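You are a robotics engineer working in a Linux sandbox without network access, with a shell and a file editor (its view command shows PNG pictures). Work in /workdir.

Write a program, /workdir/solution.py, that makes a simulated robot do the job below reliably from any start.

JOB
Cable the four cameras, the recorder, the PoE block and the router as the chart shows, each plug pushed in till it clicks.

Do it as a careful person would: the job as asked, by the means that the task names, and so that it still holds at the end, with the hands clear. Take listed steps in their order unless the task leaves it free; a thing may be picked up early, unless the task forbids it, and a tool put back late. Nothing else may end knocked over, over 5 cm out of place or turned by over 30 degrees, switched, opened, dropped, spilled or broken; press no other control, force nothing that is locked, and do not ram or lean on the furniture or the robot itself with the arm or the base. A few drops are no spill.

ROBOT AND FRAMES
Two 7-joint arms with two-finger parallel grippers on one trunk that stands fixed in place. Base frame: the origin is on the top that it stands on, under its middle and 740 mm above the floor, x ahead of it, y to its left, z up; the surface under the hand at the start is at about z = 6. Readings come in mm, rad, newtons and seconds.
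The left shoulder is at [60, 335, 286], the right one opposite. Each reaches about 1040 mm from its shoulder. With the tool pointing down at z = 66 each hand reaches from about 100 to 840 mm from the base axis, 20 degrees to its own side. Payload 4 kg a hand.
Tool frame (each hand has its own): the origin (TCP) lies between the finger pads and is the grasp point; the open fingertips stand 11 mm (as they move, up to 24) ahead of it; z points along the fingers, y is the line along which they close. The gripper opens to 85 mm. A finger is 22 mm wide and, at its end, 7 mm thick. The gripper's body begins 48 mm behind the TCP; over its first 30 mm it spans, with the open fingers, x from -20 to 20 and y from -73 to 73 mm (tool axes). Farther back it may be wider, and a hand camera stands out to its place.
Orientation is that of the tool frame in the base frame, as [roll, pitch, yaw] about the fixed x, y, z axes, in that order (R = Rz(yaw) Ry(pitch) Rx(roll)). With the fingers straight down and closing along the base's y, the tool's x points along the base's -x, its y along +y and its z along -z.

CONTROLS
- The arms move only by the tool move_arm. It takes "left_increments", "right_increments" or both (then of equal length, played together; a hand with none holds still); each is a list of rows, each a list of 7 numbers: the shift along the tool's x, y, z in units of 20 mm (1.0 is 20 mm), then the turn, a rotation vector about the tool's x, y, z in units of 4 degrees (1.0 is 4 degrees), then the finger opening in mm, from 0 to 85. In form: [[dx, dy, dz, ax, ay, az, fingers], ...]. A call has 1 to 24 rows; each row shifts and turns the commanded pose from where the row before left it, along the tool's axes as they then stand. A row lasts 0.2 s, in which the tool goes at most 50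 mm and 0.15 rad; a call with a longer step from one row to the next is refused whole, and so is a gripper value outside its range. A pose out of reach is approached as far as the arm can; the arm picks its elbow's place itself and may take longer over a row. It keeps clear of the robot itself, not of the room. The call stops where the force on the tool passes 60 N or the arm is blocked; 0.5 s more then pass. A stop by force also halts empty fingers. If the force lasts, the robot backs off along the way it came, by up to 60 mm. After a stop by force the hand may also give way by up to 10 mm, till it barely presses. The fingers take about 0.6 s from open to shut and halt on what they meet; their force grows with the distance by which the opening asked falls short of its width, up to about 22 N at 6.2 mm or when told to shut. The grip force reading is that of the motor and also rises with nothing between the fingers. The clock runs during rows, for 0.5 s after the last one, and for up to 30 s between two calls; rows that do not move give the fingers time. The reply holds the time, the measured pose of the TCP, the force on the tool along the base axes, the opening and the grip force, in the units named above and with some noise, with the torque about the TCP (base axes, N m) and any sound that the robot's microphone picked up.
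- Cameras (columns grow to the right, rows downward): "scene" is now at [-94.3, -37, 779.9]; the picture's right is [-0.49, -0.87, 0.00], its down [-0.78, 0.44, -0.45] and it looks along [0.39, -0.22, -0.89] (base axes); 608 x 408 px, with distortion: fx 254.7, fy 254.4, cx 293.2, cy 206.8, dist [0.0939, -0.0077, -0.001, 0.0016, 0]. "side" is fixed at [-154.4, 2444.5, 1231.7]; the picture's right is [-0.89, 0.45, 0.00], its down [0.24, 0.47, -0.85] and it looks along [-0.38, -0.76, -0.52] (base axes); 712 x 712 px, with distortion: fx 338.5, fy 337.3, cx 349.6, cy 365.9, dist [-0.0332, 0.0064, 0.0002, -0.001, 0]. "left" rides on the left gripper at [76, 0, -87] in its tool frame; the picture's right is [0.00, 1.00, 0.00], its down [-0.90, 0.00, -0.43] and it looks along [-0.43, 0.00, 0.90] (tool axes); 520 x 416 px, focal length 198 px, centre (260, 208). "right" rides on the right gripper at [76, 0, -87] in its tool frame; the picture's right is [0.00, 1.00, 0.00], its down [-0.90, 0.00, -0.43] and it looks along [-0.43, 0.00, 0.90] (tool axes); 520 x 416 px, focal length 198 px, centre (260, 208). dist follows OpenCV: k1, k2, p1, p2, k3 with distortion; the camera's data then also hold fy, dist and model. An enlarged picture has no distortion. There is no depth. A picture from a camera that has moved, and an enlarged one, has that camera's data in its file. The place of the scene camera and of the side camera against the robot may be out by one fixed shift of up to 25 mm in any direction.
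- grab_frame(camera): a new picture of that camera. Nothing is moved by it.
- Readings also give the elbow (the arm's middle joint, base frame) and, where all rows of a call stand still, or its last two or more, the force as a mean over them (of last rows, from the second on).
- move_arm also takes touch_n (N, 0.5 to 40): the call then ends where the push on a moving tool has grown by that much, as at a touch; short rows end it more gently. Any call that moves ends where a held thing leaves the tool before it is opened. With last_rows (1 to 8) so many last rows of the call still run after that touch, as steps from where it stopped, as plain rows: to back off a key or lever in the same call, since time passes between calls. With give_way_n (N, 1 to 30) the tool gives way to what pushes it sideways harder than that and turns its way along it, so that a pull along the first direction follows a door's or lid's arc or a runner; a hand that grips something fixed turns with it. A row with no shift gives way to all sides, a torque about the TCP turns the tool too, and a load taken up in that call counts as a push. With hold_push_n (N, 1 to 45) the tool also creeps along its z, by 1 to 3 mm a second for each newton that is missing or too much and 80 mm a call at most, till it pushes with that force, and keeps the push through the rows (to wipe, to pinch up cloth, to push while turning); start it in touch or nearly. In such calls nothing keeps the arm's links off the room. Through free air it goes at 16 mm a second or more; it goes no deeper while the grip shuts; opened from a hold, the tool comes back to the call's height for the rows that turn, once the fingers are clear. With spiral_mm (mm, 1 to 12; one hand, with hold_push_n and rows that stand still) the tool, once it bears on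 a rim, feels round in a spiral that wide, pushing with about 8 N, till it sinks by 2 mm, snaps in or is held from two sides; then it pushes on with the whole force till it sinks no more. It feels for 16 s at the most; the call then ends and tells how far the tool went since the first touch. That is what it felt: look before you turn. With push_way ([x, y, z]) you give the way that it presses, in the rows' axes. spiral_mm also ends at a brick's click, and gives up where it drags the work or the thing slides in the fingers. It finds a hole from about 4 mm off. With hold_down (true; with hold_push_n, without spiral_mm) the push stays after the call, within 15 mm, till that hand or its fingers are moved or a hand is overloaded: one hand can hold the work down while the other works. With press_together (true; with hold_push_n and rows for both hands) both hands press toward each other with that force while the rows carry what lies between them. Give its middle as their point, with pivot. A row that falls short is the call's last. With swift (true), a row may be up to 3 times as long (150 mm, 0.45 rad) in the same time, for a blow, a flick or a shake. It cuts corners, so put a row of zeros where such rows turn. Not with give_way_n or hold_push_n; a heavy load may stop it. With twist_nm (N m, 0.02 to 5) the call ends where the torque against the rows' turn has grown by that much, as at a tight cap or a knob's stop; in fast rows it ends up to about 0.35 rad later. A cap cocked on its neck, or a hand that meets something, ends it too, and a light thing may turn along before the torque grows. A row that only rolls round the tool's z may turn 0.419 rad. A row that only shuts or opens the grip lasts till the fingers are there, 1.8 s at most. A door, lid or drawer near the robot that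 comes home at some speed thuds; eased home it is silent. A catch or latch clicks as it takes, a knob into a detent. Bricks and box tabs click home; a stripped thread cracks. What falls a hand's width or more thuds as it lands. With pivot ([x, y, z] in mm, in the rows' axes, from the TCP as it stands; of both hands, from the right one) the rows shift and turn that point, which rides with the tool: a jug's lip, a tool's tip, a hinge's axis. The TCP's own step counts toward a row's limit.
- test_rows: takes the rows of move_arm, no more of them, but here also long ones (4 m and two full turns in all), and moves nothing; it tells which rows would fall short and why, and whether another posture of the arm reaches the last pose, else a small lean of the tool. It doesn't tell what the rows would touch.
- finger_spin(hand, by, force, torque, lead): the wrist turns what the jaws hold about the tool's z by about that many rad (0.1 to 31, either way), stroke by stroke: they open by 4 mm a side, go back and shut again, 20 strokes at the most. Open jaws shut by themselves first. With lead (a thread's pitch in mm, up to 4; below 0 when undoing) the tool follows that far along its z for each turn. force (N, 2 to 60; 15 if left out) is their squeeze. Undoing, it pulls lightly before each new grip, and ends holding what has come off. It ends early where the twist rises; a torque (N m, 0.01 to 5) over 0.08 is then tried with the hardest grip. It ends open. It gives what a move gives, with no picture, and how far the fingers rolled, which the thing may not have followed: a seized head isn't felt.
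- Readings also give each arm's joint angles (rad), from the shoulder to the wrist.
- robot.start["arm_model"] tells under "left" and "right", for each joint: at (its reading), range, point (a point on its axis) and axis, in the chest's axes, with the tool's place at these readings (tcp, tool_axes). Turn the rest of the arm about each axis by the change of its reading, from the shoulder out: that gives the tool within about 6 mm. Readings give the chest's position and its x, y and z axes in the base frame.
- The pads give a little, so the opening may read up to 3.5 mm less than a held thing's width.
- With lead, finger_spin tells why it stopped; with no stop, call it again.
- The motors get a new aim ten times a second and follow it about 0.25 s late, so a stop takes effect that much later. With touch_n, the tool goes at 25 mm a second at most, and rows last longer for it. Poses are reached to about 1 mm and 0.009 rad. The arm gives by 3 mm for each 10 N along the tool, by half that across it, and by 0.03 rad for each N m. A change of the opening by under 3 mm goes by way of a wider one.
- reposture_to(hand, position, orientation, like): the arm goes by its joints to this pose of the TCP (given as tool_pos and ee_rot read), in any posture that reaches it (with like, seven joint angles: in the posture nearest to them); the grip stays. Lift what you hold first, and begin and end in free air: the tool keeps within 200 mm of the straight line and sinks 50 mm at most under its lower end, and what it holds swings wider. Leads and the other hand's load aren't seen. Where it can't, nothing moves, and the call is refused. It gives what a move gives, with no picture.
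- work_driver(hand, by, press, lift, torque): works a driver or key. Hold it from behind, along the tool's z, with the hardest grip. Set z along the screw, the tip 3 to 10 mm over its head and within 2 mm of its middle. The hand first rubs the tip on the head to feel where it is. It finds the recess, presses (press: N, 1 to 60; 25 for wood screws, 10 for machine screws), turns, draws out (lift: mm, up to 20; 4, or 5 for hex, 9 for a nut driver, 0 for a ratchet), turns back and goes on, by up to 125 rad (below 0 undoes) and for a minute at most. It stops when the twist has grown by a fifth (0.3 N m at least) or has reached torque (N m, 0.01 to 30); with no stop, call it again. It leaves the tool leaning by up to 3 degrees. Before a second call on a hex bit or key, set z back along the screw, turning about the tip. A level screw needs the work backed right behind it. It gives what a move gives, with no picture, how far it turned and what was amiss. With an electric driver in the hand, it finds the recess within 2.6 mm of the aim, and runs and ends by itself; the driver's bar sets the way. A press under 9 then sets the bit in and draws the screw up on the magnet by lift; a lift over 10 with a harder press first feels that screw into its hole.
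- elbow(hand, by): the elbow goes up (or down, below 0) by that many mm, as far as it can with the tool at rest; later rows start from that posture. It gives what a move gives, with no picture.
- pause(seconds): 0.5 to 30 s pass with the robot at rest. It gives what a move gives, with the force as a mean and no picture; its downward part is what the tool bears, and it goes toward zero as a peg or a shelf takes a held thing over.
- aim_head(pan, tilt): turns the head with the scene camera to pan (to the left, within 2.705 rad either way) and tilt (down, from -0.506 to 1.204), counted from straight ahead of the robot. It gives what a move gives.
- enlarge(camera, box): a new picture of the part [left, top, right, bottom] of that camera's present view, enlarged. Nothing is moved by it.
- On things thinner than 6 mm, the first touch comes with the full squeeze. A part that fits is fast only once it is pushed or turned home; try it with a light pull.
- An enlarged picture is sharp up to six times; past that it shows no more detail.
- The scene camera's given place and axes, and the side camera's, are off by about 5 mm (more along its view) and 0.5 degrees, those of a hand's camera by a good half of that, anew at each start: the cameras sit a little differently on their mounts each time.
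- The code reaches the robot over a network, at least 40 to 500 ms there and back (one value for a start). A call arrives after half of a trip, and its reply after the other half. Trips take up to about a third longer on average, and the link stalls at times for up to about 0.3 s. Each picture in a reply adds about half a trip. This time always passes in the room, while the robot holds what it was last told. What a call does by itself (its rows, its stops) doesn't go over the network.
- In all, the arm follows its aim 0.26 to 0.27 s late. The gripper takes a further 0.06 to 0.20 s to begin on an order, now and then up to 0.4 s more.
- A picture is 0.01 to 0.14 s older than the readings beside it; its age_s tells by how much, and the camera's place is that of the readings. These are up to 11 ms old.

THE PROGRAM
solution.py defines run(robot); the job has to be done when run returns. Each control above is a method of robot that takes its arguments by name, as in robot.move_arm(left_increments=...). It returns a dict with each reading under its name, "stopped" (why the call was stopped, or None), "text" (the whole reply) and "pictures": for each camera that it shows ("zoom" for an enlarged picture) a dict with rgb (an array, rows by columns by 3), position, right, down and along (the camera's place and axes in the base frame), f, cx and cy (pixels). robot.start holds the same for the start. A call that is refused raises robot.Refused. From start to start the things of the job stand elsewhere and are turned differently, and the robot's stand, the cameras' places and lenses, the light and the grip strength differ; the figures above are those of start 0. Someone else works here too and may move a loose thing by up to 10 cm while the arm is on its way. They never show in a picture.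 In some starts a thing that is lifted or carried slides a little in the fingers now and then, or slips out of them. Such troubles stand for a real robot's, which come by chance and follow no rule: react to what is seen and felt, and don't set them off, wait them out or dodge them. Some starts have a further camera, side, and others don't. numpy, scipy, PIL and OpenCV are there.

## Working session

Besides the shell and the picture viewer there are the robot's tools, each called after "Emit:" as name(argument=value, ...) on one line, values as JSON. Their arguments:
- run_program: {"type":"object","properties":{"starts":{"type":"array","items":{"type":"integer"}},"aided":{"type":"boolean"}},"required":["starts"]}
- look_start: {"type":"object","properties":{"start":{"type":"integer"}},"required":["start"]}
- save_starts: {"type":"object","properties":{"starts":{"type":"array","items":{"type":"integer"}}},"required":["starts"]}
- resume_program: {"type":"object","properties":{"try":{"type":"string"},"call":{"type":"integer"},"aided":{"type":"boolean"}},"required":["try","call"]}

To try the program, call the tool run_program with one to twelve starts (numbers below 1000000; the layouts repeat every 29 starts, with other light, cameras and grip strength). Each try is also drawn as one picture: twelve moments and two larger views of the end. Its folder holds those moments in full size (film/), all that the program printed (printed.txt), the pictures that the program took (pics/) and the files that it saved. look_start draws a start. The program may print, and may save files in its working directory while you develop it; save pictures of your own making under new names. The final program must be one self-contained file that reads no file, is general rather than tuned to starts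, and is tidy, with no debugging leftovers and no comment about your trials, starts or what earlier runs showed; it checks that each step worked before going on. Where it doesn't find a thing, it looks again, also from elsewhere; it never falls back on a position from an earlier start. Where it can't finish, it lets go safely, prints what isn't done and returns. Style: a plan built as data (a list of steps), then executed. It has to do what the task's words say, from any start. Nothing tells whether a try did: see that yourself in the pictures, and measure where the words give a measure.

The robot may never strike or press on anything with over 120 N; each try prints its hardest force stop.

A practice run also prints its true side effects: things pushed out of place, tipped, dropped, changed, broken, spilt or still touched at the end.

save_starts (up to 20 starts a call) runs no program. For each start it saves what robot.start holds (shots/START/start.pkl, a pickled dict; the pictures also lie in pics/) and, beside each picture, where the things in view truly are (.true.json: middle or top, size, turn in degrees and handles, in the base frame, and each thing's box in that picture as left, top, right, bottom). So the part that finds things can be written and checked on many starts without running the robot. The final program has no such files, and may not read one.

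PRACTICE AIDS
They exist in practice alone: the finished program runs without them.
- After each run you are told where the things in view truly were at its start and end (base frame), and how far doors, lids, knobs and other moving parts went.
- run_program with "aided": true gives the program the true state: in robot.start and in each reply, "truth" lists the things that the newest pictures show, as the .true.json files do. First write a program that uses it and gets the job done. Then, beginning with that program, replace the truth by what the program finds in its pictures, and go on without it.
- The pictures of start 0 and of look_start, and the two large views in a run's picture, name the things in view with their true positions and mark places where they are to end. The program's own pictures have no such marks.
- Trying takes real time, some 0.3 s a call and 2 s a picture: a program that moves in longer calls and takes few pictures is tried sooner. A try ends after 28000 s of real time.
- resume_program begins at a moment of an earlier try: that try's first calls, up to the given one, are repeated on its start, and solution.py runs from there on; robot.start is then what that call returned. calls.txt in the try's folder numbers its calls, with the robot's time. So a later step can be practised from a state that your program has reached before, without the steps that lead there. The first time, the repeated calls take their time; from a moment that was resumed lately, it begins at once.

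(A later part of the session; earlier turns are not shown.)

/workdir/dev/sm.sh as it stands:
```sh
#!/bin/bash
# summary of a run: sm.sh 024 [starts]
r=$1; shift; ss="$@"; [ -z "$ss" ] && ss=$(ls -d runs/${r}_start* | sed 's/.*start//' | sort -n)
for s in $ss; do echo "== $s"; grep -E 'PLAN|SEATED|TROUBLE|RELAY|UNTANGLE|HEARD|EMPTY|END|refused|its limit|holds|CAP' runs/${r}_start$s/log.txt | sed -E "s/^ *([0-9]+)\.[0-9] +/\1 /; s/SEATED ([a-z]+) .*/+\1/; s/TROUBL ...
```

```bash
cd /workdir && head -c 28000 src/g_job.py
```

```text
# ---------------------------------------------------------------- the robot at its bench

# The chart: each lead's colour and its two ports, the left one first.
CHART = {'white': ('camera A', 'recorder PoE 1'),
         'orange': ('camera C', 'recorder PoE 3'),
         'red': ('camera B', 'recorder PoE 2'),
         'black': ('recorder LAN', 'router 1'),
         'pink': ('PoE block 1', 'camera D'),
         'purple': ('router 2', 'PoE block uplink')}

TILES = (-430, -160, 110)                   # three views along the row show the whole bench
SOCKET_PLACE = (8, 87, SOCKET_AXIS)         # where a socket is held, as far forward as its cable reaches
STANDBY = Pose.at((-150, -30, 75), dip=20)  # where its plug waits meanwhile


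def place_of(port):
    return np.array(PORTS.get(port, SOCKET_PLACE), float)


class Cell:
    """The robot, what it last reported, and which ports have their plugs."""

    def __init__(self, robot):
        self.robot, self.reply, self.row, self.clicks, self.seated = robot, robot.start, None, 0, set()
        LOG[:] = [self]  #dev
        self.left, self.right = Arm(self, 'left'), Arm(self, 'right')
        self.left.other, self.right.other = self.right, self.left
        self.sockets = {name: Socket(self, name) for name in SOCKETS}

    def call(self, control, **arguments):
        if self.reply['time'] > CAP: note('CAP'); raise SystemExit  #dev
        try:
            reply = getattr(self.robot, control)(**arguments)
        except self.robot.Refused as refusal:
            note('   refused', str(refusal)[:200])  #dev
            raise Trouble(f'the robot refused {control}') from refusal
        self.n = getattr(self, "n", 0) + 1  #dev
        if control != 'enlarge':
            self.reply = reply
        if reply.get('heard') not in (None, 'snap'): note('   HEARD', reply.get('heard'))  #dev
        self.clicks += 'snap' in str(reply.get('heard'))
        return reply

    def port(self, name):
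        return self.row * Pose(place_of(name))

    def arms_for(self, y):
        """Both arms, the one that suits that y better first."""
        return sorted((self.left, self.right), key=lambda arm: arm.side * (100 - y) + 100 * arm.parked)

    def learn(self):
        """Finds the row of devices, and learns how each hand's camera sits."""
        arms = self.left, self.right
        for heading in (0, 25, -25):
            if all(arm.row is None for arm in arms):
                self.row = find_row([arm.look(arm.pose([0, 0, 200]), 2000) for arm in arms])
            note('row', self.row)  #dev
            try:
                for arm in arms:
                    if arm.row is None:
                        arm.other.park()
                        arm.learn_camera()
                return
            except Trouble as trouble:
                note('TROUBLE', trouble)  #dev
                for arm in arms:
                    arm.travel(arm.pose.at_height(350), hand_at((450, 200 * arm.side - 50, 350), heading))
        raise Trouble('the recorder was not found')

    def survey(self, y):
        """Looks down on the bench in front of the row, about that y along it."""
        middle = self.row([-130, np.clip(y, -480, 200), 0])
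        arm = self.arms_for(middle[1])[0]
        arm.other.park()
        arm.travel(arm.pose.at_height(max(arm.pose.p[2], 150)), hand_at(middle + (45, 0, 290)), opening=85)
        view = arm.look(middle, 500)
        keep(view, 'survey')  #dev
        return Scene(view, self.row, middle[:2] - (190, 250), middle[:2] + (190, 250), 1.0)

    def free(self, arm):
        """Puts down what a hand holds, a plug well before the ports, and lifts the hand clear."""
        with suppress(Trouble):
            if arm.load is not None:
                ahead = self.row.inverse()(arm.pose(arm.load.p))[0] + 60
                if arm.reading('opening') < 17 and ahead > 1:
                    arm.nudge(arm.pose.moved(x=-ahead), force=6)
                put_down(arm, 5.5)
        with suppress(Trouble):
            if arm.load is not None or arm.pose.p[2] < 70:
                arm.grip(min(85, max(arm.opening, arm.reading('opening') + 9)))
                arm.load = None
            if arm.pose.p[2] < 140:
                rise(arm)

    @contextmanager
    def attempt(self):
        """Lets go safely if what is tried goes wrong."""
        try:
            yield
        except Trouble as trouble:
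            note('TROUBLE', trouble)  #dev
            self.free(self.right)
            self.free(self.left)


# ---------------------------------------------------------------- the two kinds of port

def plug_in(cell, arm, colour, name):
    """Pushes the held plug into a device's port."""
    def sight():
        port = arm.row * Pose(PORTS[name])
        arm.move(tip_to(arm, Port(port), -10))
        seen, score = OPENING.fit([see_held(arm, colour)], port, (0, 2.5, 2.5, 0, 0, 0), (1.0, 0.6))
        note('opening', port.inverse() * seen, score)  #dev
        return Port(seen if score > 0.4 else port)

    push_in(arm, sight)
    cell.seated.add(name)
    let_go(arm)


class Socket:
    """A bullet camera's loose socket, which the left hand handles."""

    def __init__(self, cell, name):
        self.cell, self.name, self.holder = cell, name, cell.left
        self.caught = False   # whether a cable is known to hold it back

    def find(self):
        """A view of the socket, its pose, and the other socket's if that shows."""
        arm, row = self.holder, self.cell.row
        for x, y, heading in ((95, 90, 0), (60, 130, -25), (60, 60, 25)):
            arm.travel(arm.pose.at_height(max(arm.pose.p[2], 190)), hand_at(row([x, y, 190]), heading), opening=85)
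            view = arm.look(row([80, 90, 20]), 300)
            keep(view, 'sockets')  #dev
            sockets = find_sockets(view, row)
            if self.name in sockets:
                return view, sockets.pop(self.name), next(iter(sockets.values()), None)
        raise Trouble(f'the socket of {self.name} was not found')

    def route(self, socket, lean):
        """The hand's way to the socket, and with that to where it is held."""
        hand, place = socket * socket_hold(lean), self.cell.row * Pose(SOCKET_PLACE)
        return [hand.ahead(z=-140), hand.ahead(z=-50), hand, hand.moved(z=30), place.moved(z=30) * socket_hold(lean),
                place * socket_hold(lean), place * socket_hold(HOLDER_LEAN + 6)]

    def lean_for(self, socket):
        """A lean at which the hand has room to take the socket, or None."""
        to_row = self.cell.row.inverse()
        if room_at(to_row(socket([(x, y, 15) for x in (3, 25) for y in (-27, 27)]))).min() < 1:
            return None
        leans = (20, 28, 10) if to_row(socket.p)[0] > 125 else (10, 0, 20)
        return next((lean for lean in leans if self.holder.can(self.route(socket, lean))), None)

    def clearance(self, place, other):
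        """How far the other socket, with any plug in it, is from a socket at that place."""
        taken = other(grid((-45 if self.cell.seated & SOCKETS else 0, 50), (0, 1)))
        return np.linalg.norm(place(grid((-20, 30), (0, 1)))[:, None] - taken, axis=2).min()

    def places(self):
        return [self.cell.row * Pose((SOCKET_PLACE[0], y, SOCKET_AXIS)) for y in (70, 87, 102)[::1 if self.name == 'camera C' else -1]]

    def hinders(self, other, socket):
        """Whether the other socket lies where the fingers come down, or on all the places to hold this one at."""
        body = np.abs(socket.inverse()(other(grid((0, 32), (-11, 12)))) - 14 * X)
        return (((body[:, 0] < 13) & (np.abs(body[:, 1] - 18.5) < 4.5)).sum() > 8
                or max(self.clearance(place, other) for place in self.places()) < 26)

    def slide(self, socket, x, y):
        """Slides a socket under the shut fingers' tips towards that spot of the row."""
        arm, spot = self.holder, self.cell.row.inverse()(socket.p)
        lean = 25 * (spot[0] > 100)
        top = tips_at(socket(LABEL + 2 * X) + lean / 3 * X, lean, 0)
        way = self.cell.row.R @ np.clip((x, y, spot[2]) - spot, -45, 45)
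        arm.travel(top.ahead(z=-110), top.ahead(z=-40), then=[top, top.moved(*way)], opening=0)
        arm.nudge(top.moved(z=12), force=4)
        arm.nudge(top.moved(z=-4), force=3, mm=2.5)
        note('SLIDE', spot, way, arm.pose.p - top.p)  #dev
        arm.move(arm.aim.moved(*way), mm=3, hold_push_n=4, push_way=(-top.R[2]).tolist())
        note('slid', arm.pose.p - top.p, arm.reading('contact_force'))  #dev
        arm.nudge(arm.pose.ahead(z=-40), force=8)

    def make_room(self, alone=False):
        """Finds the socket, sliding it or the other one till the hand can take it; gives what find does, and the lean."""
        for slides_left in range(4, -1, -1):
            view, socket, other = self.find()
            lean, to_row = self.lean_for(socket), self.cell.row.inverse()
            x, y, _ = to_row(socket.p)
            if lean is None and slides_left:
                self.slide(socket, max(10, min(x - 15, 70)), 87 + np.clip(87 - y, -12, 12))
            elif lean is None:
                raise Trouble(f'the hand has no room at the socket of {self.name}')
            elif slides_left and not alone and other is not None and self.hinders(other, socket):
                self.slide(other, to_row(other.p)[0], 38 if other.p[1] < socket.p[1] else 145)
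            else:
                break
        return view, socket, other, lean

    def take(self, view, socket, lean, shut):
        """Grips the socket after a closer look; gives its pose."""
        arm, route = self.holder, self.route(socket, lean)
        arm.travel(route[0], then=route[1:], opening=34)
        if not arm.nudge(route[1], force=5):
            raise Trouble(f'the way to the socket of {self.name} is blocked')
        views = [view, arm.look(socket(LABEL), 90)]
        keep(views[1], 'socket')  #dev
        socket, score = SOCKET.fit(views, socket, (6, 4, 8, 15, 15, 10), (1.5, 0.8))
        note('socket near', self.cell.row.inverse() * socket, score, 'lean', lean)  #dev
        if score < 0.4:
            raise Trouble(f'the socket of {self.name} is no longer where it was seen')
        socket = socket.level().at_height(socket.p[2] if socket.p[2] > SOCKET_AXIS + 2 else SOCKET_AXIS)
        take(arm, socket, Grip(socket_hold(lean), 30, 21, 3), shut)
        arm.load = Pose(arm.load.p * (1, 0, 1), socket_hold(lean).R.T)
        return socket

    def draw_to(self, goal, force):
        """Draws the held socket to the goal, giving its cable slack where that catches; tells whether it got there."""
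        for _ in range(3):
            if self.holder.nudge(goal * self.holder.load.inverse(), force=force):
                return True
            self.holder.nudge(self.holder.pose.moved(x=20), force=10)
        return False

    def untangle(self):
        """Works the socket off any cables that lie across its opening."""
        view, socket, other, lean = self.make_room(alone=True)
        if self.caught or other is not None and np.linalg.norm(other(45 * X) - socket.p) < 25:
            self.caught, row = True, self.cell.row
            socket = self.take(view, socket, lean, shut=0)
            carry(self.holder, [socket.moved(z=10)])
            up = self.draw_to(row * Pose.at((82, 66, 88), dip=20), force=17)
            keep(self.holder.look(self.holder.pose.p, 200), 'raised')  #dev
            self.caught = not self.draw_to(row * Pose((8, 62, 30)), force=17)
            note('PULLED', up, not self.caught)  #dev
            keep(self.holder.look(self.holder.pose.p, 200), 'parted')  #dev
            put_down(self.holder, SOCKET_AXIS)
            let_go(self.holder)

    def hold(self, scene, colour):
        """Holds the socket on the bench, facing forward, with the hand leaning out of the plug's way."""
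        def crowding(place):
            leads = scene.covered(place, (-45, 30), (-17, 18), but=colour) / 10
            return leads - (0 if other is None else min(32, self.clearance(place, other)))

        arm = self.holder
        view, socket, other, lean = self.make_room()
        socket = self.take(view, socket, lean, shut=17.5)   # loosely, so that it can swivel in the fingers
        carry(arm, [socket.moved(z=35)])
        for place in sorted(self.places(), key=crowding):
            if not self.draw_to(place.moved(z=30), force=7):
                self.caught = True
                raise Trouble(f'the cable of {self.name} is caught')
            height = put_down(arm, SOCKET_AXIS)
            note('landed', self.cell.row.inverse() * arm.pose * arm.load, arm.reading('contact_force'))  #dev
            if height < SOCKET_AXIS + 3:
                break
            arm.nudge(arm.aim.moved(z=25), force=8)
        else:
            raise Trouble(f'the socket of {self.name} found no flat place')
        socket = arm.aim * arm.load
        leans = np.linspace(lean_of(arm.load), HOLDER_LEAN, 7)[1:]
        if not arm.nudge(*(socket * socket_hold(lean) for lean in leans), force=12, mm=12):
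            raise Trouble(f'the hand could not lean over the socket of {self.name}')
        self.flatten()
        note('pressed', socket.inverse() * arm.pose * socket_hold(HOLDER_LEAN).inverse(), arm.reading('contact_force'))  #dev
        arm.load = arm.pose.inverse() * socket.at_height(SOCKET_AXIS)
        arm.grip(0)
        self.see()

    def flatten(self):
        """Presses the socket, which has tipped with the hand, flat on the bench."""
        for _ in range(7):
            self.holder.move(self.holder.aim.moved(z=-1.5), mm=1, rest=3)
            note('   press', self.holder.pose.p[2], self.holder.reading('contact_force'))  #dev
            if self.holder.reading('contact_force')[2] > 9:
                break
        self.holder.move(self.holder.aim.moved(z=1.5), mm=1, rest=3)

    def see(self):
        """Measures how the socket lies in the holder's fingers; gives the view."""
        holder = self.holder
        expected = (holder.pose * holder.load).level().at_height(SOCKET_AXIS)
        view = holder.look(expected([-5, 0, 5]), 85)
        keep(view, 'holder', load=(holder.load.p, holder.load.R))  #dev
        socket, score = SOCKET.fit([view], expected, (9, 2, 0, 0, 0, 4), (1.5, 0.7))
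        socket, share = SOCKET.refine([view], socket, socket, (3, 3, 0.01, 0.01, 0.01, 2))
        front = (socket.inverse() * holder.pose)([11, 0, fingertips(21)])[0]
        note('socket held', expected.inverse() * socket, score, share, 'front', front)  #dev
        if score < 0.4 or front < -2.5 or not 18.5 < holder.reading('opening') < 23.5:
            raise Trouble(f'the socket of {self.name} does not sit well in the fingers')
        holder.load = holder.pose.inverse() * socket
        return view

    def sight(self, arm, colour):
        """The socket's port by the plug hand's readings: the holder sees how far it is, the plug hand how high."""
        holder = self.holder
        arm.move(tip_to(arm, Port(holder.pose * holder.load), -9))
        behind, above = see_held(arm, colour), self.see()
        plug, latch = arm.pose * arm.load, with_latch(Pattern(), 1.0)
        seen, score = latch.fit([above], plug, (6, 4, 0, 0, 0, 0), (1.2, 0.6))
        seen, share = latch.refine([above], seen, seen, (3, 3, 0.01, 0.01, 0.01, 0.5))
        note('plug from holder', plug.inverse() * seen, score, share)  #dev
        port = (holder.pose * holder.load).moved(*(plug(TIP * X) - seen(TIP * X)) * (score > 0.3))
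        seen, score = NOTCH.fit([behind], port.moved(z=2), (0, 2, 5, 0, 0, 0), (0.8, 0.5))
        note('notch', port.inverse() * seen, score)  #dev
        return Port(seen if score > 0.45 else port, holder)

    def join(self, arm, colour, scene):
        """Pushes the plug that the arm holds into the socket, and lays the two where the other socket has room."""
        for tries_left in (3, 2, 1, 0):
            try:
                if self.caught:
                    self.untangle()
                self.hold(scene, colour)
                break
            except Trouble as trouble:
                note('TROUBLE', trouble)  #dev
                if not tries_left:
                    raise
                self.cell.free(self.holder)
        socket = self.holder.pose * self.holder.load
        carry(arm, [socket.ahead(-TIP - 45, 0, 30), socket.ahead(-TIP - 10)])
        push_in(arm, lambda: self.sight(arm, colour))
        self.cell.seated.add(self.name)
        let_go(self.holder)
        self.holder.move(self.holder.aim.moved(z=100))
        if not SOCKETS <= self.cell.seated:
            y = self.cell.row.inverse()(socket.p)[1]
            arm.nudge(arm.aim.moved(z=12), arm.aim.moved(x=4, y=(52 if y < 90 else 125) - y, z=12), force=7)
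            put_down(arm, SOCKET_AXIS)
        let_go(arm)


# ---------------------------------------------------------------- a lead on its way

HANG = 320   # a lead that is held this high by one plug hangs clear of the bench
PORT_LEANS, RELAY_LEANS = (0, -10, 12), (0, -12, 15, -25, 28, -38)
PLUG_LINE = np.outer([-30, -18, -5, 8], X)

Trip = namedtuple('Trip', 'arm lean lookout way')
Pick = namedtuple('Pick', 'cost plug port by_boot trip')   # with no trip to its port, the plug is only laid elsewhere


def lifted(start, goal):
    """A plug's way when its whole lead goes along, which keeps its shape if it goes straight up and straight down."""
    turned = Pose(start.p, goal.R).moved(x=min(0, goal.p[0] - start.p[0]))
    return [pose.level().at_height(HANG) for pose in (start, turned, goal)] + [goal]


def swung(start, goal, swing):
    """A plug's way low over the bench, turning by swing, and down to the goal."""
    return [Pose.at(start.p + (goal.p - start.p) * u, start.heading + swing * u, goal.angles[1] * u).at_height(70)
            for u in np.linspace(0, 1, 2 + int(abs(swing) / 60))] + [goal]


def lookouts(plug, lean):
    """The hand's poses for a look down on a plug, the better one first."""
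    return [hand_at(plug.level()([55, 0, 0]), plug.heading, min(lean, 0)).at_height(128), poised(plug, lean).at_height(128)]


def poised(plug, lean):
    """The hand's pose before it comes down on a plug, from which it sees that from behind."""
    return (plug.level() * plug_hold(lean)).moved(z=45)


class Lead:
    def __init__(self, cell, colour):
        self.cell, self.colour, self.ports = cell, colour, CHART[colour]
        self.home = np.mean([place_of(port)[1] for port in self.ports])
        self.last_seen = self.home   # where along the row its loose plugs lay
        self.tried = []

    @property
    def open_ports(self):
        return [port for port in self.ports if port not in self.cell.seated]

    @property
    def anchor(self):
        """The port that one end is in already, if any."""
        return next((self.cell.port(port) for port in self.ports if port in self.cell.seated), None)

    def side(self, port):
        """On which side of the plug for that port the other one lies: 1 for its left."""
        return -1 if port == self.ports[0] else 1

    def is_due(self, port):
        """A loose socket gets its plug last, for it couldn't hold the lead in place."""
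        return port not in SOCKETS or self.anchor is not None

    # ------------------------------------------------------------ finding it

    def is_anchored_at(self, point):
        ports = [self.cell.port(port) for port in self.ports if port in self.cell.seated - SOCKETS]
        return any((np.abs(port.inverse()(point)[:2]) < (45, 9)).all() for port in ports)

    def loose_plugs(self, scene):
        """(score, pose) for the plugs that still lack their ports."""
        return [(score, plug) for score, plug in scene.plugs(self.colour)
                if score > 0.5 or not self.is_anchored_at(plug(BOOT * X))][:len(self.open_ports)]

    def look_for(self):
        """The scene about the lead's ports, the scene that shows the lead best, and its loose plugs in that."""
        centres, sights = [self.home, self.last_seen, *sorted(TILES, key=lambda y: abs(y - self.last_seen))], []
        while centres:
            y = centres.pop(0)
            if any(abs(y - scene.y) < 90 for _, scene, _ in sights):
                continue
            scene = self.cell.survey(y)
            plugs = self.loose_plugs(scene)
            note('plugs', self.colour, [(round(float(score), 2), self.cell.row.inverse() * plug) for score, plug in plugs])  #dev
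            ys = [self.cell.row.inverse()(plug.p)[1] for score, plug in plugs if score > PLAIN]
            area = scene.lead(self.colour).sum()
            sights.append(((area > 600, len(ys), area), scene, plugs))
            if ys and area > 600:
                self.last_seen = np.mean(ys)
                if len(ys) == len(self.open_ports) and abs(self.last_seen - y) < 160 or abs(self.last_seen - y) < 90:
                    break
                centres = [self.last_seen]
        return sights[0][1], *max(sights, key=lambda sight: sight[0])[1:]

    def port_for(self, scene, plug, others):
        if self.anchor is not None:
            return self.open_ports[0]
        left = plug.inverse()(others[0].p)[1] < others[0].inverse()(plug.p)[1] if others else scene.is_left(self.colour, plug)
        return self.ports[not left]

    # ------------------------------------------------------------ choosing what to do

    def swing(self, plug, port):
        """How far the plug is to turn on its way, so that the lead ends without a loop."""
        heading = wrapped(plug.heading - self.cell.row.heading)
        if self.anchor is None:
            return -heading
        bent = 90 if plug.p[1] > self.anchor.p[1] else 270
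        return (0 if port == self.ports[0] else 360) - (bent + wrapped(heading - bent))

    def other_plug(self, port):
        """Where the other plug comes to lie, seen from the one for that port, when the lead is lowered by that."""
        return Pose((-13, 110 * self.side(port), 0))

    def landing(self, scene, port):
        """A cost, and the spot before a port at which the lead can be lowered with its other plug lying free."""
        room, spots = scene.room(but=self.colour), []
        for back, aside in itertools.product((10, 40, 70), (-25, 0, 25, 50)):
            spot = self.cell.port(port).ahead(-TIP - 10 - back, aside * self.side(port)).at_height(45)
            clear = scene.plan.value(room, (spot * self.other_plug(port))(PLUG_LINE)).min()
            spots.append((max(0, 26 - clear) / 9 + (back + abs(aside)) / 80, spot))
        return min(spots, key=lambda entry: entry[0])

    def trip(self, plug, way, arms, leans):
        """How the plug can be picked up and taken along the way, or None."""
        hands = sorted(itertools.product(arms, leans), key=lambda hand: 20 * arms.index(hand[0]) + abs(hand[1]))
        for rank, (arm, lean) in itertools.product((0, 1), hands):
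            lookout = lookouts(plug, lean)[rank]
            if arm.can([lookout, poised(plug, lean), *(pose * plug_hold(lean) for pose in (lying(plug), *way))]):
                return Trip(arm, lean, lookout, way)
        return None

    def way_to(self, plug, port, landing):
        """The plug's way from the bench to a stop before its port, and then into that."""
        inside = self.cell.port(port).ahead(SEATED - TIP)
        stop = self.cell.row * STANDBY if port in SOCKETS else inside.ahead(-SEATED - 10)
        way = [*lifted(plug, landing), stop] if self.anchor is None else swung(plug, stop, self.swing(plug, port))
        return [*way, inside]

    def trip_to(self, plug, port, landing):
        way = self.way_to(plug, port, landing)
        if port in SOCKETS:
            return self.trip(plug, way, [self.cell.right], [JOIN_LEAN])
        return self.trip(plug, way, self.cell.arms_for((plug.p[1] + way[-1].p[1]) / 2), PORT_LEANS)

    def picks(self, home, scene, plugs):
        """The ways to get hold of the lead, each with a cost."""
        for score, plug in plugs:
            port = self.port_for(scene, plug, [other for sure, other in plugs if other is not plug and sure > PLAIN])
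            doubt, trip = 3 * (score < PLAIN), None
            cost, landing = self.landing(home, port) if self.anchor is None else (0, None)
            if self.is_due(port):
                trip = self.trip_to(plug, port, landing)
            grip = trip and boot_grip(scene, plug, self.colour, trip.lean)
            if grip:
                yield Pick(doubt + cost + grip.cost + abs(trip.lean) / 20 * (port in PORTS), plug, port, True, trip)
            elif grip := boot_grip(scene, plug, self.colour, 0):
                yield Pick(doubt + 4 + grip.cost, plug, port, True, trip)
            yield Pick(doubt + 7.5, plug, port, False, None)
        for end in scene.cable_ends(self.colour):
            if self.anchor is None or np.linalg.norm(end.p - self.anchor.p) > 50:
                yield Pick(12, end, self.port_for(scene, end, []), False, None)

    def choose(self, picks):
        """The cheapest pick, shunning what was tried in vain."""
        def cost(pick):
            return pick.cost + 4 * sum(np.linalg.norm(pick.plug.p - old.plug.p) < 15 and pick.by_boot == old.by_boot
                                       for old in self.tried)

        pick = min(picks, key=cost, default=None)
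        if pick is None:
            raise Trouble(f'the {self.colour} lead was not found')
        note('pick', cost(pick), pick.port, self.cell.row.inverse() * pick.plug, pick.by_boot, pick.trip and (pick.trip.arm.name, pick.trip.lean))  #dev
        self.tried.append(pick)
        return pick

    # ------------------------------------------------------------ doing it

    def look_down(self, plug, trip):
        """The scene close around a plug."""
        arm = trip.arm
        arm.other.park()
        arm.travel(arm.pose.at_height(max(arm.pose.p[2], 150)), trip.lookout.at_height(150), trip.lookout, opening=28,
                   then=[poised(plug, trip.lean), *(pose * plug_hold(trip.lean) for pose in (lying(plug), *trip.way))])
        middle = plug([-20, 0, 0])
        view = arm.look(middle, 210)
        keep(view, 'above_' + self.colour, guess=(plug.p, plug.R))  #dev
        return Scene(view, self.cell.row, middle[:2] - 85, middle[:2] + 85, 0.5)

    def inspect(self, scene, plug, trip):
        """Looks at a plug from behind as well; gives its pose, and whether its latch is up."""
        near = [pose for _, pose in scene.plugs(self.colour) if np.linalg.norm(pose.p - plug.p) < 25
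                and abs(wrapped(pose.heading - plug.heading)) < 30]
        if not near:
            raise Trouble(f'the {self.colour} plug is no longer where it was seen')
        trip.arm.move(poised(near[0], trip.lean), rest=1)
        views = [scene.view, trip.arm.look(near[0].p, 90)]
        keep(views[1], 'behind_' + self.colour, guess=(near[0].p, near[0].R))  #dev
        pattern = plug_pattern(self.colour, 1.2)
        plug, score = pattern.fit(views, near[0].moved(z=3), (5, 4, 6, 15, 15, 8), (1.5, 0.7))
        plug, share = pattern.refine(views, plug, plug, (5, 5, 5, 10, 10, 10))
        latch = with_latch(Pattern(), 1.2).scores(views, plug, np.zeros((1, 6)), 0.7)[0]
        note('inspect', self.colour, self.cell.row.inverse() * plug, score, share, latch)  #dev
        return plug, latch > 0.25

    def advance(self):
        """Takes a loose plug into its port, or else to a place from which that can be done."""
        note('ADVANCE', self.colour, self.open_ports, 'call', getattr(self.cell, 'n', 0))  #dev
        home, wide, plugs = self.look_for()
        _, plug, port, by_boot, direct = self.choose(self.picks(home, wide, plugs))
        trip = direct or self.trip(plug, [], self.cell.arms_for(plug.p[1]), RELAY_LEANS)
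        if trip is None:
            raise Trouble(f'no hand reaches the {self.colour} plug')
        scene = self.look_down(plug, trip)
        if by_boot:
            plug, by_boot = self.inspect(scene, plug, trip)
```

```bash
cd /workdir && tail -c +27800 src/g_job.py
```

```text
is None:
            raise Trouble(f'no hand reaches the {self.colour} plug')
        scene = self.look_down(plug, trip)
        if by_boot:
            plug, by_boot = self.inspect(scene, plug, trip)
        grip = by_boot and direct and boot_grip(scene, plug, self.colour, trip.lean)
        note('grip', grip and grip[1:])  #dev
        if not grip:
            kinds = (boot_grip, cable_grip) if by_boot else (cable_grip,)
            self.relay(wide, plug, port, (kind(scene, plug, self.colour, lean) for kind in kinds for lean in RELAY_LEANS))
            return
        self.fetch(trip, plug, grip, port)
        if port in SOCKETS:
            self.cell.sockets[port].join(trip.arm, self.colour, home)
        else:
            plug_in(self.cell, trip.arm, self.colour, port)
        note('SEATED', self.colour, port)  #dev

    def fetch(self, trip, plug, grip, port):
        """Picks a plug up and brings it to the stop before its port."""
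        arm = trip.arm
        take(arm, lying(plug), grip)
        carry(arm, [lying(plug).moved(z=25)])
        see_held(arm, self.colour)
        if port in SOCKETS and lean_of(arm.load) < JOIN_LEAN - 6:
            raise Trouble(f'the {self.colour} plug has turned in the fingers')
        note('way', self.cell.row.inverse() * trip.way[-3])  #dev
        carry(arm, trip.way[:-1])
        self.last_seen = self.home

    def relay(self, scene, plug, port, grips):
        """Moves a plug to a clear place, from which the lead can be taken to its ports."""
        start = lying(plug)
        hands = ((arm, grip) for grip in grips if grip for arm in self.cell.arms_for(start.p[1]))
        hands = list(itertools.islice(((arm, grip) for arm, grip in hands if arm.can([start * grip.hold])), 4))
        spots = self.clear_spots(scene, plug, port) if hands else []
        if self.anchor is not None:
            spots = itertools.chain((spot for spot in spots if self.trip_to(spot, port, None)), spots)
        for spot, (arm, grip) in ((spot, hand) for spot in spots for hand in hands):
            over = spot.moved(z=20)
            way = lifted(start, over) if self.anchor is None else swung(start, over, wrapped(spot.heading - start.heading))
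            route = [pose * grip.hold for pose in (start.moved(z=45), start, *way, spot)]
            if arm.can(route):
                break
        else:
            raise Trouble(f'the {self.colour} plug cannot be laid elsewhere')
        note('RELAY', arm.name, grip.opening, grip.width, lean_of(grip.hold.inverse()), 'to', self.cell.row.inverse() * spot)  #dev
        arm.other.park()
        arm.travel(arm.pose.at_height(max(arm.pose.p[2], 110)), route[0].at_height(110), route[0], then=route[1:])
        take(arm, start, grip)
        self.last_seen = self.cell.row.inverse()(spot.p)[1]
        carry(arm, way)
        put_down(arm, 5.5)
        let_go(arm)

    def clear_spots(self, scene, plug, port):
        """Poses at which the plug would lie free, the best for its way to the port first."""
        room, goal, anchor = scene.room(but=self.colour), self.cell.port(port).ahead(-75), self.anchor
        points = scene.plan.points[::12, ::12].reshape(-1, 3)
        points = points[np.abs(self.cell.row.inverse()(points)[:, 0] + 120) < 75]
        if anchor is not None:
            points = points[np.abs(np.linalg.norm(points - anchor([-60, 0, 0]), axis=1) - 125) < 75]
        line = PLUG_LINE if anchor is not None else np.vstack([PLUG_LINE, self.other_plug(port)(PLUG_LINE)])
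        spots, chosen = [], []
        for part in (1, 0.7, 0.4):
            facing = Pose.at((0, 0, 0), plug.heading + np.clip(self.swing(plug, port) * part, -130, 130))
            clear = scene.plan.value(room, points[:, None] + facing(line)).min(1)
            worth = np.minimum(clear, 28) - np.linalg.norm(points - goal.p, axis=1) / 12 + 4 * part
            spots += [(value, facing.moved(*point)) for value, point in zip(worth, points)]
        for _, spot in sorted(spots, key=lambda entry: -entry[0]):
            if len(chosen) < 24 and all(np.linalg.norm(spot.p - other.p) + abs(wrapped(spot.heading - other.heading)) > 45
                                        for other in chosen):
                chosen.append(spot)
        return chosen


# ---------------------------------------------------------------- the plan

Step = namedtuple('Step', 'action arguments')

# A loose lead in the row's frame: its left and right boot (None if hidden), its points, and how much of others lies on it.
Lie = namedtuple('Lie', 'boots points under')


def loop_of(colour):
    """Roughly where a lead lies once both its plugs are in."""
    left, right = (place_of(port)[1] for port in CHART[colour])
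    around = np.linspace(0, np.pi, 60)
    depth = np.sqrt(180 ** 2 - (0.6 * (left - right)) ** 2)
    return np.column_stack([-depth * np.sqrt(np.abs(np.sin(around))), right + (left - right) * np.cos(around / 2) ** 2])


def hindrance(lies, colour, earlier):
    """How hard a lead is to deal with when the earlier ones are plugged in and the rest still lie loose."""
    later = set(CHART) - earlier - {colour}
    cost = 100 * (colour == 'red' and 'orange' in later)   # camera C's socket may lie on camera B's cable
    if colour not in lies:
        return cost + len(later)
    loose = [lies[other] for other in later if other in lies]
    clutter = np.vstack([[(FAR, FAR)], *map(loop_of, earlier), *(lie.points for lie in loose)])
    left, right = (1 if boot is None else np.clip((26 - np.linalg.norm(clutter - boot, axis=1).min()) / 16, 0, 1)
                   for boot in lies[colour].boots)
    cost += 5 * min(left, right) + min(sum(lies[colour].under[other] for other in later) / 8, 5)
    if CHART[colour][0] in SOCKETS:
        before_sockets = any(((lie.points[:, 0] > -55) & (np.abs(lie.points[:, 1] - 86) < 35)).any() for lie in loose)
        cost += 3 * right + 4 * before_sockets + 1.5 * ('white' in later)
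    return cost


class Job:
    def __init__(self, robot):
        self.cell = Cell(robot)
        self.leads = {colour: Lead(self.cell, colour) for colour in CHART}

    def see_leads(self):
        """How each lead lies, from the view that shows it best."""
        lies, ranks, to_row = {}, {}, self.cell.row.inverse()
        for y in TILES:
            scene = self.cell.survey(y)
            for colour, lead in self.leads.items():
                plugs = [plug for score, plug in scene.plugs(colour)[:2] if score > PLAIN]
                boots = {lead.port_for(scene, plug, [other for other in plugs if other is not plug]): to_row(plug(BOOT * X))[:2]
                         for plug in plugs}
                middle = np.mean([boot[1] for boot in boots.values()] or y)
                if (len(boots), -abs(middle - y)) > ranks.get(colour, (0, 0)):
                    ranks[colour], lead.last_seen = (len(boots), -abs(middle - y)), middle
                    lies[colour] = Lie([boots.get(port) for port in lead.ports],
                                       to_row(scene.plan.points[scene.lead(colour)])[::7, :2], scene.lying_on(colour))
        return lies

    def make_plan(self):
        """The steps: the leads in the order that hinders least, a look over the work, and what is left."""
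        lies = self.see_leads()
        costs = {(colour, earlier): hindrance(lies, colour, earlier) for colour in CHART for count in range(len(CHART))
                 for earlier in map(frozenset, itertools.combinations(set(CHART) - {colour}, count))}
        order = min(itertools.permutations(CHART),
                    key=lambda order: sum(costs[colour, frozenset(order[:i])] for i, colour in enumerate(order)))
        note('PLAN', [(colour, round(float(costs[colour, frozenset(order[:i])]), 1)) for i, colour in enumerate(order)])  #dev
        connecting = [Step(self.connect, (colour,)) for colour in order]
        checking = [Step(self.check, (y,)) for y in TILES]
        return [Step(self.untangle, ('camera C',)), *connecting, *connecting, *checking, *connecting, *connecting]

    def untangle(self, name):
        socket = self.cell.sockets[name]
        for _ in range(5):
            with self.cell.attempt():
                self.cell.right.park()
                socket.untangle()
                if not socket.caught:
                    return

    def connect(self, colour):
        for _ in range(6):
            if self.leads[colour].open_ports:
                with self.cell.attempt():
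                    self.leads[colour].advance()

    def check(self, y):
        """Takes back each port about that y which is empty while a plug of its lead lies loose."""
        with self.cell.attempt():
            scene = self.cell.survey(y)
            for colour, ports in CHART.items():
                empty = {port for port in ports if port in PORTS and scene.is_empty(self.cell.port(port), colour)}
                if empty & self.cell.seated: note('EMPTY', colour, empty)  #dev
                if empty & self.cell.seated and any(score > 0.5 for score, _ in scene.plugs(colour)):
                    self.cell.seated -= empty


CAP = 1900  #dev
def run(robot):
    job = Job(robot)
    try:
        job.cell.learn()
        for step in job.make_plan():
            step.action(*step.arguments)
    except Trouble as trouble:
        print(trouble)
    for arm in (job.cell.left, job.cell.right):
        job.cell.free(arm)
        with suppress(Trouble):
            arm.park()
    missing = [f'{colour} to {port}' for colour, lead in job.leads.items() for port in lead.open_ports]
    note('END', missing)  #dev
    print('not done: ' + ', '.join(missing) if missing else 'all plugs are in')
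```

```bash
cd /workdir && cat src/f_holds.py src/e_scene.py
```

```text
# ---------------------------------------------------------------- holding things

# The hand's pose in the thing's frame, the fingers' opening before and after, how much higher they may grip,
# and how awkward the grip is.
Grip = namedtuple('Grip', 'hold opening width slack cost', defaults=[0])

HOLDER_LEAN, JOIN_LEAN = -32, 27   # the hands that join a socket and a plug lean away from each other
LOW, OVER_CABLES = 0.8, 5.5        # heights of the fingertips over the bench


def tips_at(point, lean, width):
    """The hand's pose when its fingers, shut on that width, end over the point and reach down to it."""
    return hand_at(point, 0, lean).moved(z=11 * abs(np.sin(np.radians(lean)))).ahead(z=-fingertips(width))


def plug_hold(lean):
    """The hand's pose in a plug's frame: as low as the bench allows, and just clear of a port's face."""
    front = np.clip(5.5 + 29 * np.tan(np.radians(lean)), -1, 2.5 + max(lean, 0) / 27)
    return tips_at((front - 11 * np.cos(np.radians(lean)), 0, LOW - 5), lean, 13)


def socket_hold(lean):
    """The hand's pose in a socket's frame; all leans share the spot on which the pads press."""
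    return hand_at((14, 0, 17 - SOCKET_AXIS), 0, lean).ahead(z=6.5 - fingertips(21))


def lean_of(load):
    return np.degrees(np.arctan2(load.R[2, 0], -load.R[0, 0]))


def lying(plug):
    """A plug's pose as it is gripped: flat on the bench, unless it plainly lies on something or its cable does."""
    dip = np.clip(plug.angles[1], -5, 25) * (abs(plug.angles[1]) > 5)
    return Pose.at(plug.p, plug.heading, dip).at_height(max(plug.p[2] if plug.p[2] > 7 else 5, 4 + dip / 3))


def boot_grip(scene, plug, colour, lean):
    """A grip on the plug's boot, or None if something lies on it or leaves the fingers no room."""
    plug, hold = lying(plug), plug_hold(lean)
    if scene.covered(plug, (-17, 2), (-5, 6), but=colour) > 20:
        return None
    tips = hold([0, 0, fingertips(13)])
    x = tips[0] + np.array([-12.5, 12.5])
    for opening in (28, 23, 19):
        lane = opening / 2 + 8
        if scene.covered(plug, x, (9, lane)) + scene.covered(plug, x, (1 - lane, -8)) < 8:
            return Grip(hold, opening, 13, max(2, 1.3 - tips[2]), (28 - opening) / 8)
    if lean == 0 or plug.p[2] > 9:
        raised = max(0, OVER_CABLES - LOW + 5 - plug.p[2])
        return Grip(hold.moved(z=raised), 19, 13, max(1.5, 1.3 - tips[2] - raised), 3)
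    return None


def cable_grip(scene, plug, colour, lean):
    """A grip on the cable behind the plug, where it lies most free."""
    def crowding(entry):
        index, place = entry
        return index + scene.covered(place, (-14, 15), (-16, 17), but=colour)

    places = scene.trace(colour, plug)[2:]
    if not places:
        return None
    _, place = min(enumerate(places), key=crowding)
    return Grip(lying(plug).inverse() * place.at_height(0) * tips_at((0, 0, LOW), lean, 5), 16, 5, 2.5)


def take(arm, thing, grip, shut=0):
    """Comes down on a thing and shuts the fingers on it."""
    hand = thing * grip.hold
    if not (arm.nudge(hand.moved(z=30), hand.moved(z=14), force=5, opening=grip.opening) and arm.nudge(hand, force=3, mm=2.5)):
        note('touched', arm.pose.p - hand.p)  #dev
        arm.move(arm.pose.moved(z=1.2))
    if arm.pose.p[2] - hand.p[2] > grip.slack:
        raise Trouble("something lay in the fingers' way")
    width = arm.grip(shut, 5)
    note('take', arm.name, width, arm.pose.p - hand.p, arm.reading('contact_force'))  #dev
    if not -2.5 < width - grip.width < 2.5:
        raise Trouble('the fingers did not shut on the thing as they should')
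    arm.load = arm.pose.inverse() * thing


def see_held(arm, colour):
    """Measures how the plug sits in the fingers, and makes sure that it can go into a port like that."""
    pattern, lean = held_pattern(colour), lean_of(arm.load)
    expected = arm.pose * Pose(arm.load.p * (1, 0, 1), hand_at((0, 0, 0), 0, lean).R.T)
    view = arm.look(expected([8, 0, 0]), 85)
    keep(view, 'held_' + colour, load=(arm.load.p, arm.load.R))  #dev
    pose, score = pattern.fit([view], expected, (7, 1.5, 2, 0, 12, 3), (1.2, 0.6))
    pose, share = pattern.refine([view], pose, expected, (3, 1, 1.5, 1, 8, 2))
    ray = expected(8 * X) - view.camera.p
    pose = pose.moved(*0.75 * ray * (ray @ (expected(8 * X) - pose(8 * X))) / (ray @ ray))   # one view hardly tells distance
    front = (pose.inverse() * arm.pose)([[-11, 0, fingertips(13)], [-11, 0, fingertips(13) - 30]])[:, 0].max()
    note('held', colour, expected.inverse() * pose, score, share, 'front', front)  #dev
    if share < 0.25 or front > TIP - SEATED - 0.5 or not 11 < arm.reading('opening') < 15.5:
        raise Trouble(f'the {colour} plug does not sit well in the fingers')
    arm.load = arm.pose.inverse() * pose
    return view


def carry(arm, way):
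    """Takes what the hand holds along the way, pulling only lightly."""
    if not arm.nudge(*(pose * arm.load.inverse() for pose in way), force=9):
        raise Trouble('a cable was caught on its way')


def rise(arm):
    """Lifts an empty hand clear, backing out of any cable that it has caught."""
    start = arm.aim
    for x, y in ((0, 0), (30, 0), (-30, 30), (-30, -30)):
        if arm.nudge(start.moved(x, y), start.moved(x, y).at_height(max(start.p[2], 150)), force=8):
            return
        arm.nudge(start, force=8, opening=40)


def put_down(arm, height):
    """Lowers what the hand holds until it rests; gives the height at which it does."""
    def lowered(z):
        return arm.aim.moved(z=min(0, z - (arm.pose * arm.load).p[2]))

    if arm.nudge(lowered(height + 14), force=5):
        arm.nudge(lowered(height - 1), force=2.5, mm=2.5)
    return (arm.pose * arm.load).p[2]


def let_go(arm):
    arm.grip(min(85, max(arm.opening, arm.reading('opening') + 9)))
    arm.load = None
    arm.nudge(arm.aim.moved(z=45), force=8)


# ---------------------------------------------------------------- pushing a plug in

class Port:
    """An opening for a plug; that of a held socket goes with the hand that holds it."""

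    def __init__(self, pose, holder=None):
        self.holder, self.place = holder, holder.pose.inverse() * pose if holder else pose

    @property
    def pose(self):
        return self.holder.pose * self.place if self.holder else self.place


def tip_in(arm, port):
    return (port.pose.inverse() * arm.pose * arm.load)(TIP * X)


def tip_to(arm, port, depth, y=0.0, z=0.0):
    return port.pose.ahead(depth - TIP, y, z) * arm.load.inverse()


def poke(arm, port, y, z):
    """Pushes the plug lightly against that spot of the port; tells whether it went in and locked."""
    clicks, tip = arm.cell.clicks, tip_in(arm, port)
    clear = np.clip(tip[0], -4.5, 0) - 2.5
    way = [tip_to(arm, port, clear, *tip[1:]), tip_to(arm, port, clear, y, z)]
    if port.holder:   # a stop by force would make the holder give way, so the arms' own give limits this push
        arm.move(*way, tip_to(arm, port, 4, y, z), mm=2.5, rest=3)
        note('probe', np.array([y, z]), tip_in(arm, port), arm.reading('contact_force'), port.holder.reading('contact_force'))  #dev
        way = []
    if way or port.pose.R[:, 0] @ arm.reading('contact_force') > -4.5:
        arm.nudge(*way, tip_to(arm, port, SEATED + 4, y, z), force=7, mm=1.5)
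        note('poke', np.array([y, z]), tip_in(arm, port), arm.reading('contact_force'), arm.cell.clicks - clicks)  #dev
    if not 11 < arm.reading('opening') < 15.5:
        raise Trouble('the plug slipped from the fingers')
    if tip_in(arm, port)[0] > 4 and arm.cell.clicks == clicks:
        arm.nudge(tip_to(arm, port, SEATED + 6, y, z), force=13, mm=1.5)
        note('harder', tip_in(arm, port), arm.reading('contact_force'), arm.cell.clicks - clicks)  #dev
    depth = tip_in(arm, port)[0]
    if arm.cell.clicks > clicks and depth > SEATED - 4:
        return True
    if depth > 4 and not arm.nudge(tip_to(arm, port, depth - 8, y, z), force=8, mm=1):
        note('holds', tip_in(arm, port), arm.reading('contact_force'), arm.cell.clicks - clicks)  #dev
        arm.nudge(tip_to(arm, port, depth, y, z), force=12, mm=1.5)
        return depth > SEATED - 2.5
    return False


def push_in(arm, sight):
    """Tries the spots where the hole most likely is, till the plug clicks; sight() looks and gives the port."""
    steps = np.arange(-4, 4.1, 0.2)
    y, z = np.meshgrid(steps, steps, indexing='ij')
    likely, untried = (1 + (y / 1.0) ** 2 + (z / 1.6) ** 2) ** -2.5, np.ones_like(y)
    for _ in range(4):
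        port = sight()
        for _ in range(7):
            best = ndimage.gaussian_filter(likely * untried, 2.5).argmax()
            if poke(arm, port, y.flat[best], z.flat[best]):
                return
            _, hit_y, hit_z = tip_in(arm, port)
            untried *= 1 - 0.92 * np.exp(-((y - hit_y) / 0.65) ** 4 - ((z - hit_z) / 0.65) ** 4)
        untried **= 0.6
        arm.nudge(tip_to(arm, port, -10), force=8, mm=4)
    raise Trouble('the plug did not click')


# ---------------------------------------------------------------- what lies on the bench

PLAIN = 0.4   # a lower score may not be a plug at all


class Scene:
    """The leads that one view from above shows within a rectangle."""

    def __init__(self, view, row, low, high, grain):
        self.view, self.row, self.plan = view, row, Plan(low, high, 5.0, grain)
        spots = row.inverse()(self.plan.points)
        self.y = spots[..., 1].mean()
        self.open = (room_at(spots + 20 * Z) > 2) & (spots[..., 1] > -622) & (spots[..., 1] < 345) & view.shows(self.plan.points)
        self.masks = {name: mask & self.open for name, mask in lead_masks(view, self.plan).items()}
        self.masks['white'] &= spots[..., 0] < -3   # farther back lie the cameras' own white cables
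        shaded = self.room(but='black', edges=False) < 8   # the deep shadow beside a lead looks like the black one
        cores = self.without_specks(self.masks['black'] & ~shaded)
        self.masks['black'] = ndimage.binary_dilation(cores, iterations=round(12 / grain), mask=self.masks['black'])

    def taken(self, colours):
        """Where one of those leads lies."""
        size = max(2, round(2 / self.plan.grain))
        return ndimage.binary_opening(np.any([self.masks[colour] for colour in colours], 0), np.ones((size, size)))

    def without_specks(self, mask):
        patches, _ = ndimage.label(mask, np.ones((3, 3)))
        return mask & (np.bincount(patches.ravel())[patches] * self.plan.grain ** 2 > 150)

    def lead(self, colour):
        return self.without_specks(self.taken([colour]))

    def room(self, but, edges=True):
        """How far each spot is from the other leads, and from the edges of the open bench."""
        return ndimage.distance_transform_edt(~self.taken(set(COLOURS) - {but}) & (self.open | (not edges))) * self.plan.grain

    def covered(self, pose, x, y, but=None):
        """How many square mm of a rectangle about the pose lie on leads."""
        return self.plan.value(self.taken(set(COLOURS) - {but}), pose(grid(x, y))).sum()

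    def plugs(self, colour):
        """(score, pose) for each plug of that colour that isn't in a port, the plainest first."""
        found = find_plugs(self.view, self.plan, self.masks[colour], colour)
        return [(score, plug) for score, plug in found if not self.in_port(plug)]

    def in_port(self, plug):
        for port in PORTS.values():
            boot = self.view.cast(self.row(port - (TIP - SEATED - BOOT) * X), 5)
            if np.linalg.norm(boot - plug(BOOT * X)) < 9 and abs(wrapped(plug.heading - self.row.heading)) < 20:
                return True
        bench = np.median(self.view.sample(self.view.logs(), self.plan.points[::10, ::10]), (0, 1))
        label = plug.at_height(SOCKET_AXIS + LABEL[2])(grid((15, 27), (-6, 7)))
        return yellow(self.view.sample(self.view.logs(), label[None]) - bench).mean() > 0.25

    def is_empty(self, port, colour):
        """Whether the port is in view, and no plug of that colour stands out of it."""
        spots = self.view.cast(port.ahead(-21, 0, 3).p, 5) + grid((-7, 8), (-3, 4))
        return self.plan.value(self.open, spots).min() > 0.5 and self.plan.value(self.masks[colour], spots).mean() < 0.1

    def is_left(self, colour, plug):
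        """Whether the plug ends the left leg of its U."""
        return plug.inverse()(self.plan.points[self.lead(colour)])[:, 1].sum() < 0

    def cable_ends(self, colour):
        """Poses at the ends of what shows of a lead, facing outwards."""
        points, ends = self.plan.points[self.lead(colour)][::5], []
        outwards = [point - points[np.linalg.norm(points - point, axis=1) < 45].mean(0) for point in points]
        for point, out in sorted(zip(points, outwards), key=lambda entry: -np.linalg.norm(entry[1])):
            if np.linalg.norm(out) > 14 and all(np.linalg.norm(point - end.p) > 35 for end in ends):
                ends.append(Pose.at(point, np.degrees(np.arctan2(out[1], out[0]))))
        return ends

    def lying_on(self, colour):
        """For each other lead, how many square mm of it lie in the breaks of this one."""
        size = round(12 / self.plan.grain)
        own, bridged = self.lead(colour).astype(np.uint8), np.zeros_like(self.open)
        for heading in range(0, 180, 15):
            reach = np.round(size * turn(Z, heading)[:2, 0]).astype(int)
            line = cv2.line(np.zeros((2 * size + 1,) * 2, np.uint8), (size - reach).tolist(), (size + reach).tolist(), 1)
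            bridged |= cv2.morphologyEx(own, cv2.MORPH_CLOSE, line) > 0
        return {other: (bridged & self.lead(other)).sum() * self.plan.grain ** 2 for other in COLOURS if other != colour}

    def trace(self, colour, plug):
        """Poses along the cable behind a plug, 5 mm apart and facing the plug."""
        middle = ndimage.gaussian_filter(self.masks[colour].astype(np.float32), 2 / self.plan.grain)
        poses = [plug.level().ahead(-22)]
        while len(poses) < 24:
            ways = [poses[-1] * Pose.at((0, 0, 0), bend) for bend in (0, -4, 4, -8, 8, -13, 13, -19, 19)]
            scores = [self.plan.value(middle, way(np.outer([-4, -7, -10, -14, -18], X))).mean() for way in ways]
            if max(scores) < 0.2:
                break
            poses.append(ways[np.argmax(scores)].ahead(-5))
        return poses[1:]
```

```bash
cd /workdir && dev/sm.sh 026 23 0 3 11 1 6
```

```text
== 23
75 PLAN [orange 1.5 red 1.5 pink 0.0 purple 0.0 white 0.0 black 0.0];197 +orange;221 ! orange plug has turned in fingers;311 ! socket of camera C found no flat place;359 ! socket of camera C found no flat place;449 +orange;539 +red;646 +red;723 +pink;786 +pink;885 +purple;920 +purple;996 +white;1033 +white;1127 +black;1178 +black;1203 END [];
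== 0
81 PLAN [white 2.4 orange 0.0 pink 0.0 red 0.0 purple 0.0 black 0.0];152 +white;205 +white;216 RELAY left 16 5 0.0 to <-116.2 -106.5 5.3 | 0.0 -0.0 0.0>;337 +orange;516 +orange;606 +pink;614 RELAY right 16 5 -25.0 to <-79.9 -369.1 5.3 | -0.0 -0.0 0.0>;682 +pink;714 RELAY right 28 13 -12.0 to <-127.8 -90.6 5.3 | 0.0 -0.0 0.0>;839 +red;945 +red;1024 +purple;1060 +purple;1181 +black;1222 +black;1242 END [];
== 3
93 PLAN [orange 1.5 white 0.0 red 1.0 pink 0.0 purple 0.0 black 0.0];166 +orange;268 +orange;268 ! right arm has no room for its way;272 ! right arm has no room for its way;272 ! right arm has no room for its way;272 ! right arm has no room for its way;272 ! right arm has no room for its way;272 ! right arm has no room for its way;359 +red;418 ! left hand lost what it held;496 +red;594 +pink;652 +pink;745 +purple;788 +purple;920 +black;963 +black;1039 +white;1114 +white;1138 END [];
== 11
73 PLAN [white 0.0 orange 0.0 pink 5.0 red 0.0 purple 0.0 black 0.0];166 +white;210 +white;303 +orange;405 +orange;486 +pink;519 +pink;550 RELAY right 16 5 -12.0 to <-116.0 -199.5 5.0 | -0.0 -0.0 0.0>;671 +red;771 +red;848 +purple;881 +purple;976 +black;1029 +black;1061 END [];
== 1
100 PLAN [white 0.0 orange 0.0 pink 0.0 purple 0.1 red 1.4 black 0.0];212 +white;269 +white;336 +orange;363 ! right hand lost what it held;479 +orange;511 refused it found no way there; nothing moved;590 +pink;638 +pink;731 +purple;749 ! something lay in fingers way;774 ! something lay in fingers way;789 RELAY right 16 5 -12.0 to <-80.1 -361.1 4.9 | 0.0 -0.0 0.0>;858 +purple;882 ! something lay in fingers way;905 RELAY right 28 13 0.0 to <-55.8 -20.5 4.9 | -0.0 -0.0 0.0>;1030 +red;1120 ! socket of camera B does not sit well in fingers;1172 ! socket of camera B does not sit well in fingers;1223 ! socket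 of camera B does not sit well in fingers;1275 ! socket of camera B does not sit well in fingers;1275 ! socket of camera B does not sit well in fingers;1317 RELAY right 19 13 0.0 to <-55.9 89.4 4.9 | -0.0 -0.0 0.0>;1327 ! something lay in fingers way;1360 ! a cable was caught on its way;1496 +black;1538 +black;1582 ! a cable was caught on its way;1622 ! a cable was caught on its way;1772 +red;1825 END [];
== 6
83 PLAN [orange 1.5 white 0.0 pink 0.0 red 0.0 purple 0.0 black 0.0];182 +orange;288 +orange;310 ! white plug does not sit well in fingers;333 ! something lay in fingers way;403 +white;470 +white;559 +pink;595 +pink;696 +red;706 RELAY right 19 13 0.0 to <-67.9 77.4 4.7 | 0.0 -0.0 0.0>;829 +red;910 +purple;928 ! something lay in fingers way;949 ! something lay in fingers way;962 RELAY right 16 5 -12.0 to <-80.1 -361.1 4.7 | -0.0 -0.0 0.0>;1000 ! something lay in fingers way;1013 RELAY right 16 5 -12.0 to <-80.1 -361.1 4.7 | -0.0 -0.0 0.0>;1102 ! fingers did not shut on thing as they should;1137 ! fingers did not shut on thing as they should;1171 ! fingers did not shut on thing as they should;1203 ! fingers did not shut on thing as they should;1231 RELAY right 16 5 -12.0 to <-55.8 -334.1 4.7 | 0.0 -0.0 0.0>;1345 +black;1359 ! something lay in fingers way;1372 RELAY right 16 5 -12.0 to <-80.1 -361.1 4.7 | -0.0 -0.0 0.0>;1408 ! something lay in fingers way;1428 ! something lay in fingers way;1440 RELAY right 16 5 -12.0 to <-80.1 -361.1 4.7 | 0.0 -0.0 0.0>;1469 RELAY right 16 5 -12.0 to <-80.1 -361.1 4.7 | -0.0 -0.0 0.0>;1535 +black;1565 RELAY right 16 5 -12.0 to <-80.1 -361.1 4.7 | -0.0 -0.0 0.0>;1575 ! fingers did not shut on thing as they should;1596 ! something lay in fingers way;1610 RELAY right 16 5 -12.0 to <-80.1 -361.1 4.7 | 0.0 -0.0 0.0>;1649 ! something lay in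 fingers way;1670 ! something lay in fingers way;1684 RELAY right 16 5 -12.0 to <-80.1 -361.1 4.7 | -0.0 -0.0 0.0>;1722 ! something lay in fingers way;1735 RELAY right 16 5 -12.0 to <-80.1 -361.1 4.7 | -0.0 -0.0 0.0>;1772 ! something lay in fingers way;1812 +purple;1819 END [];
```

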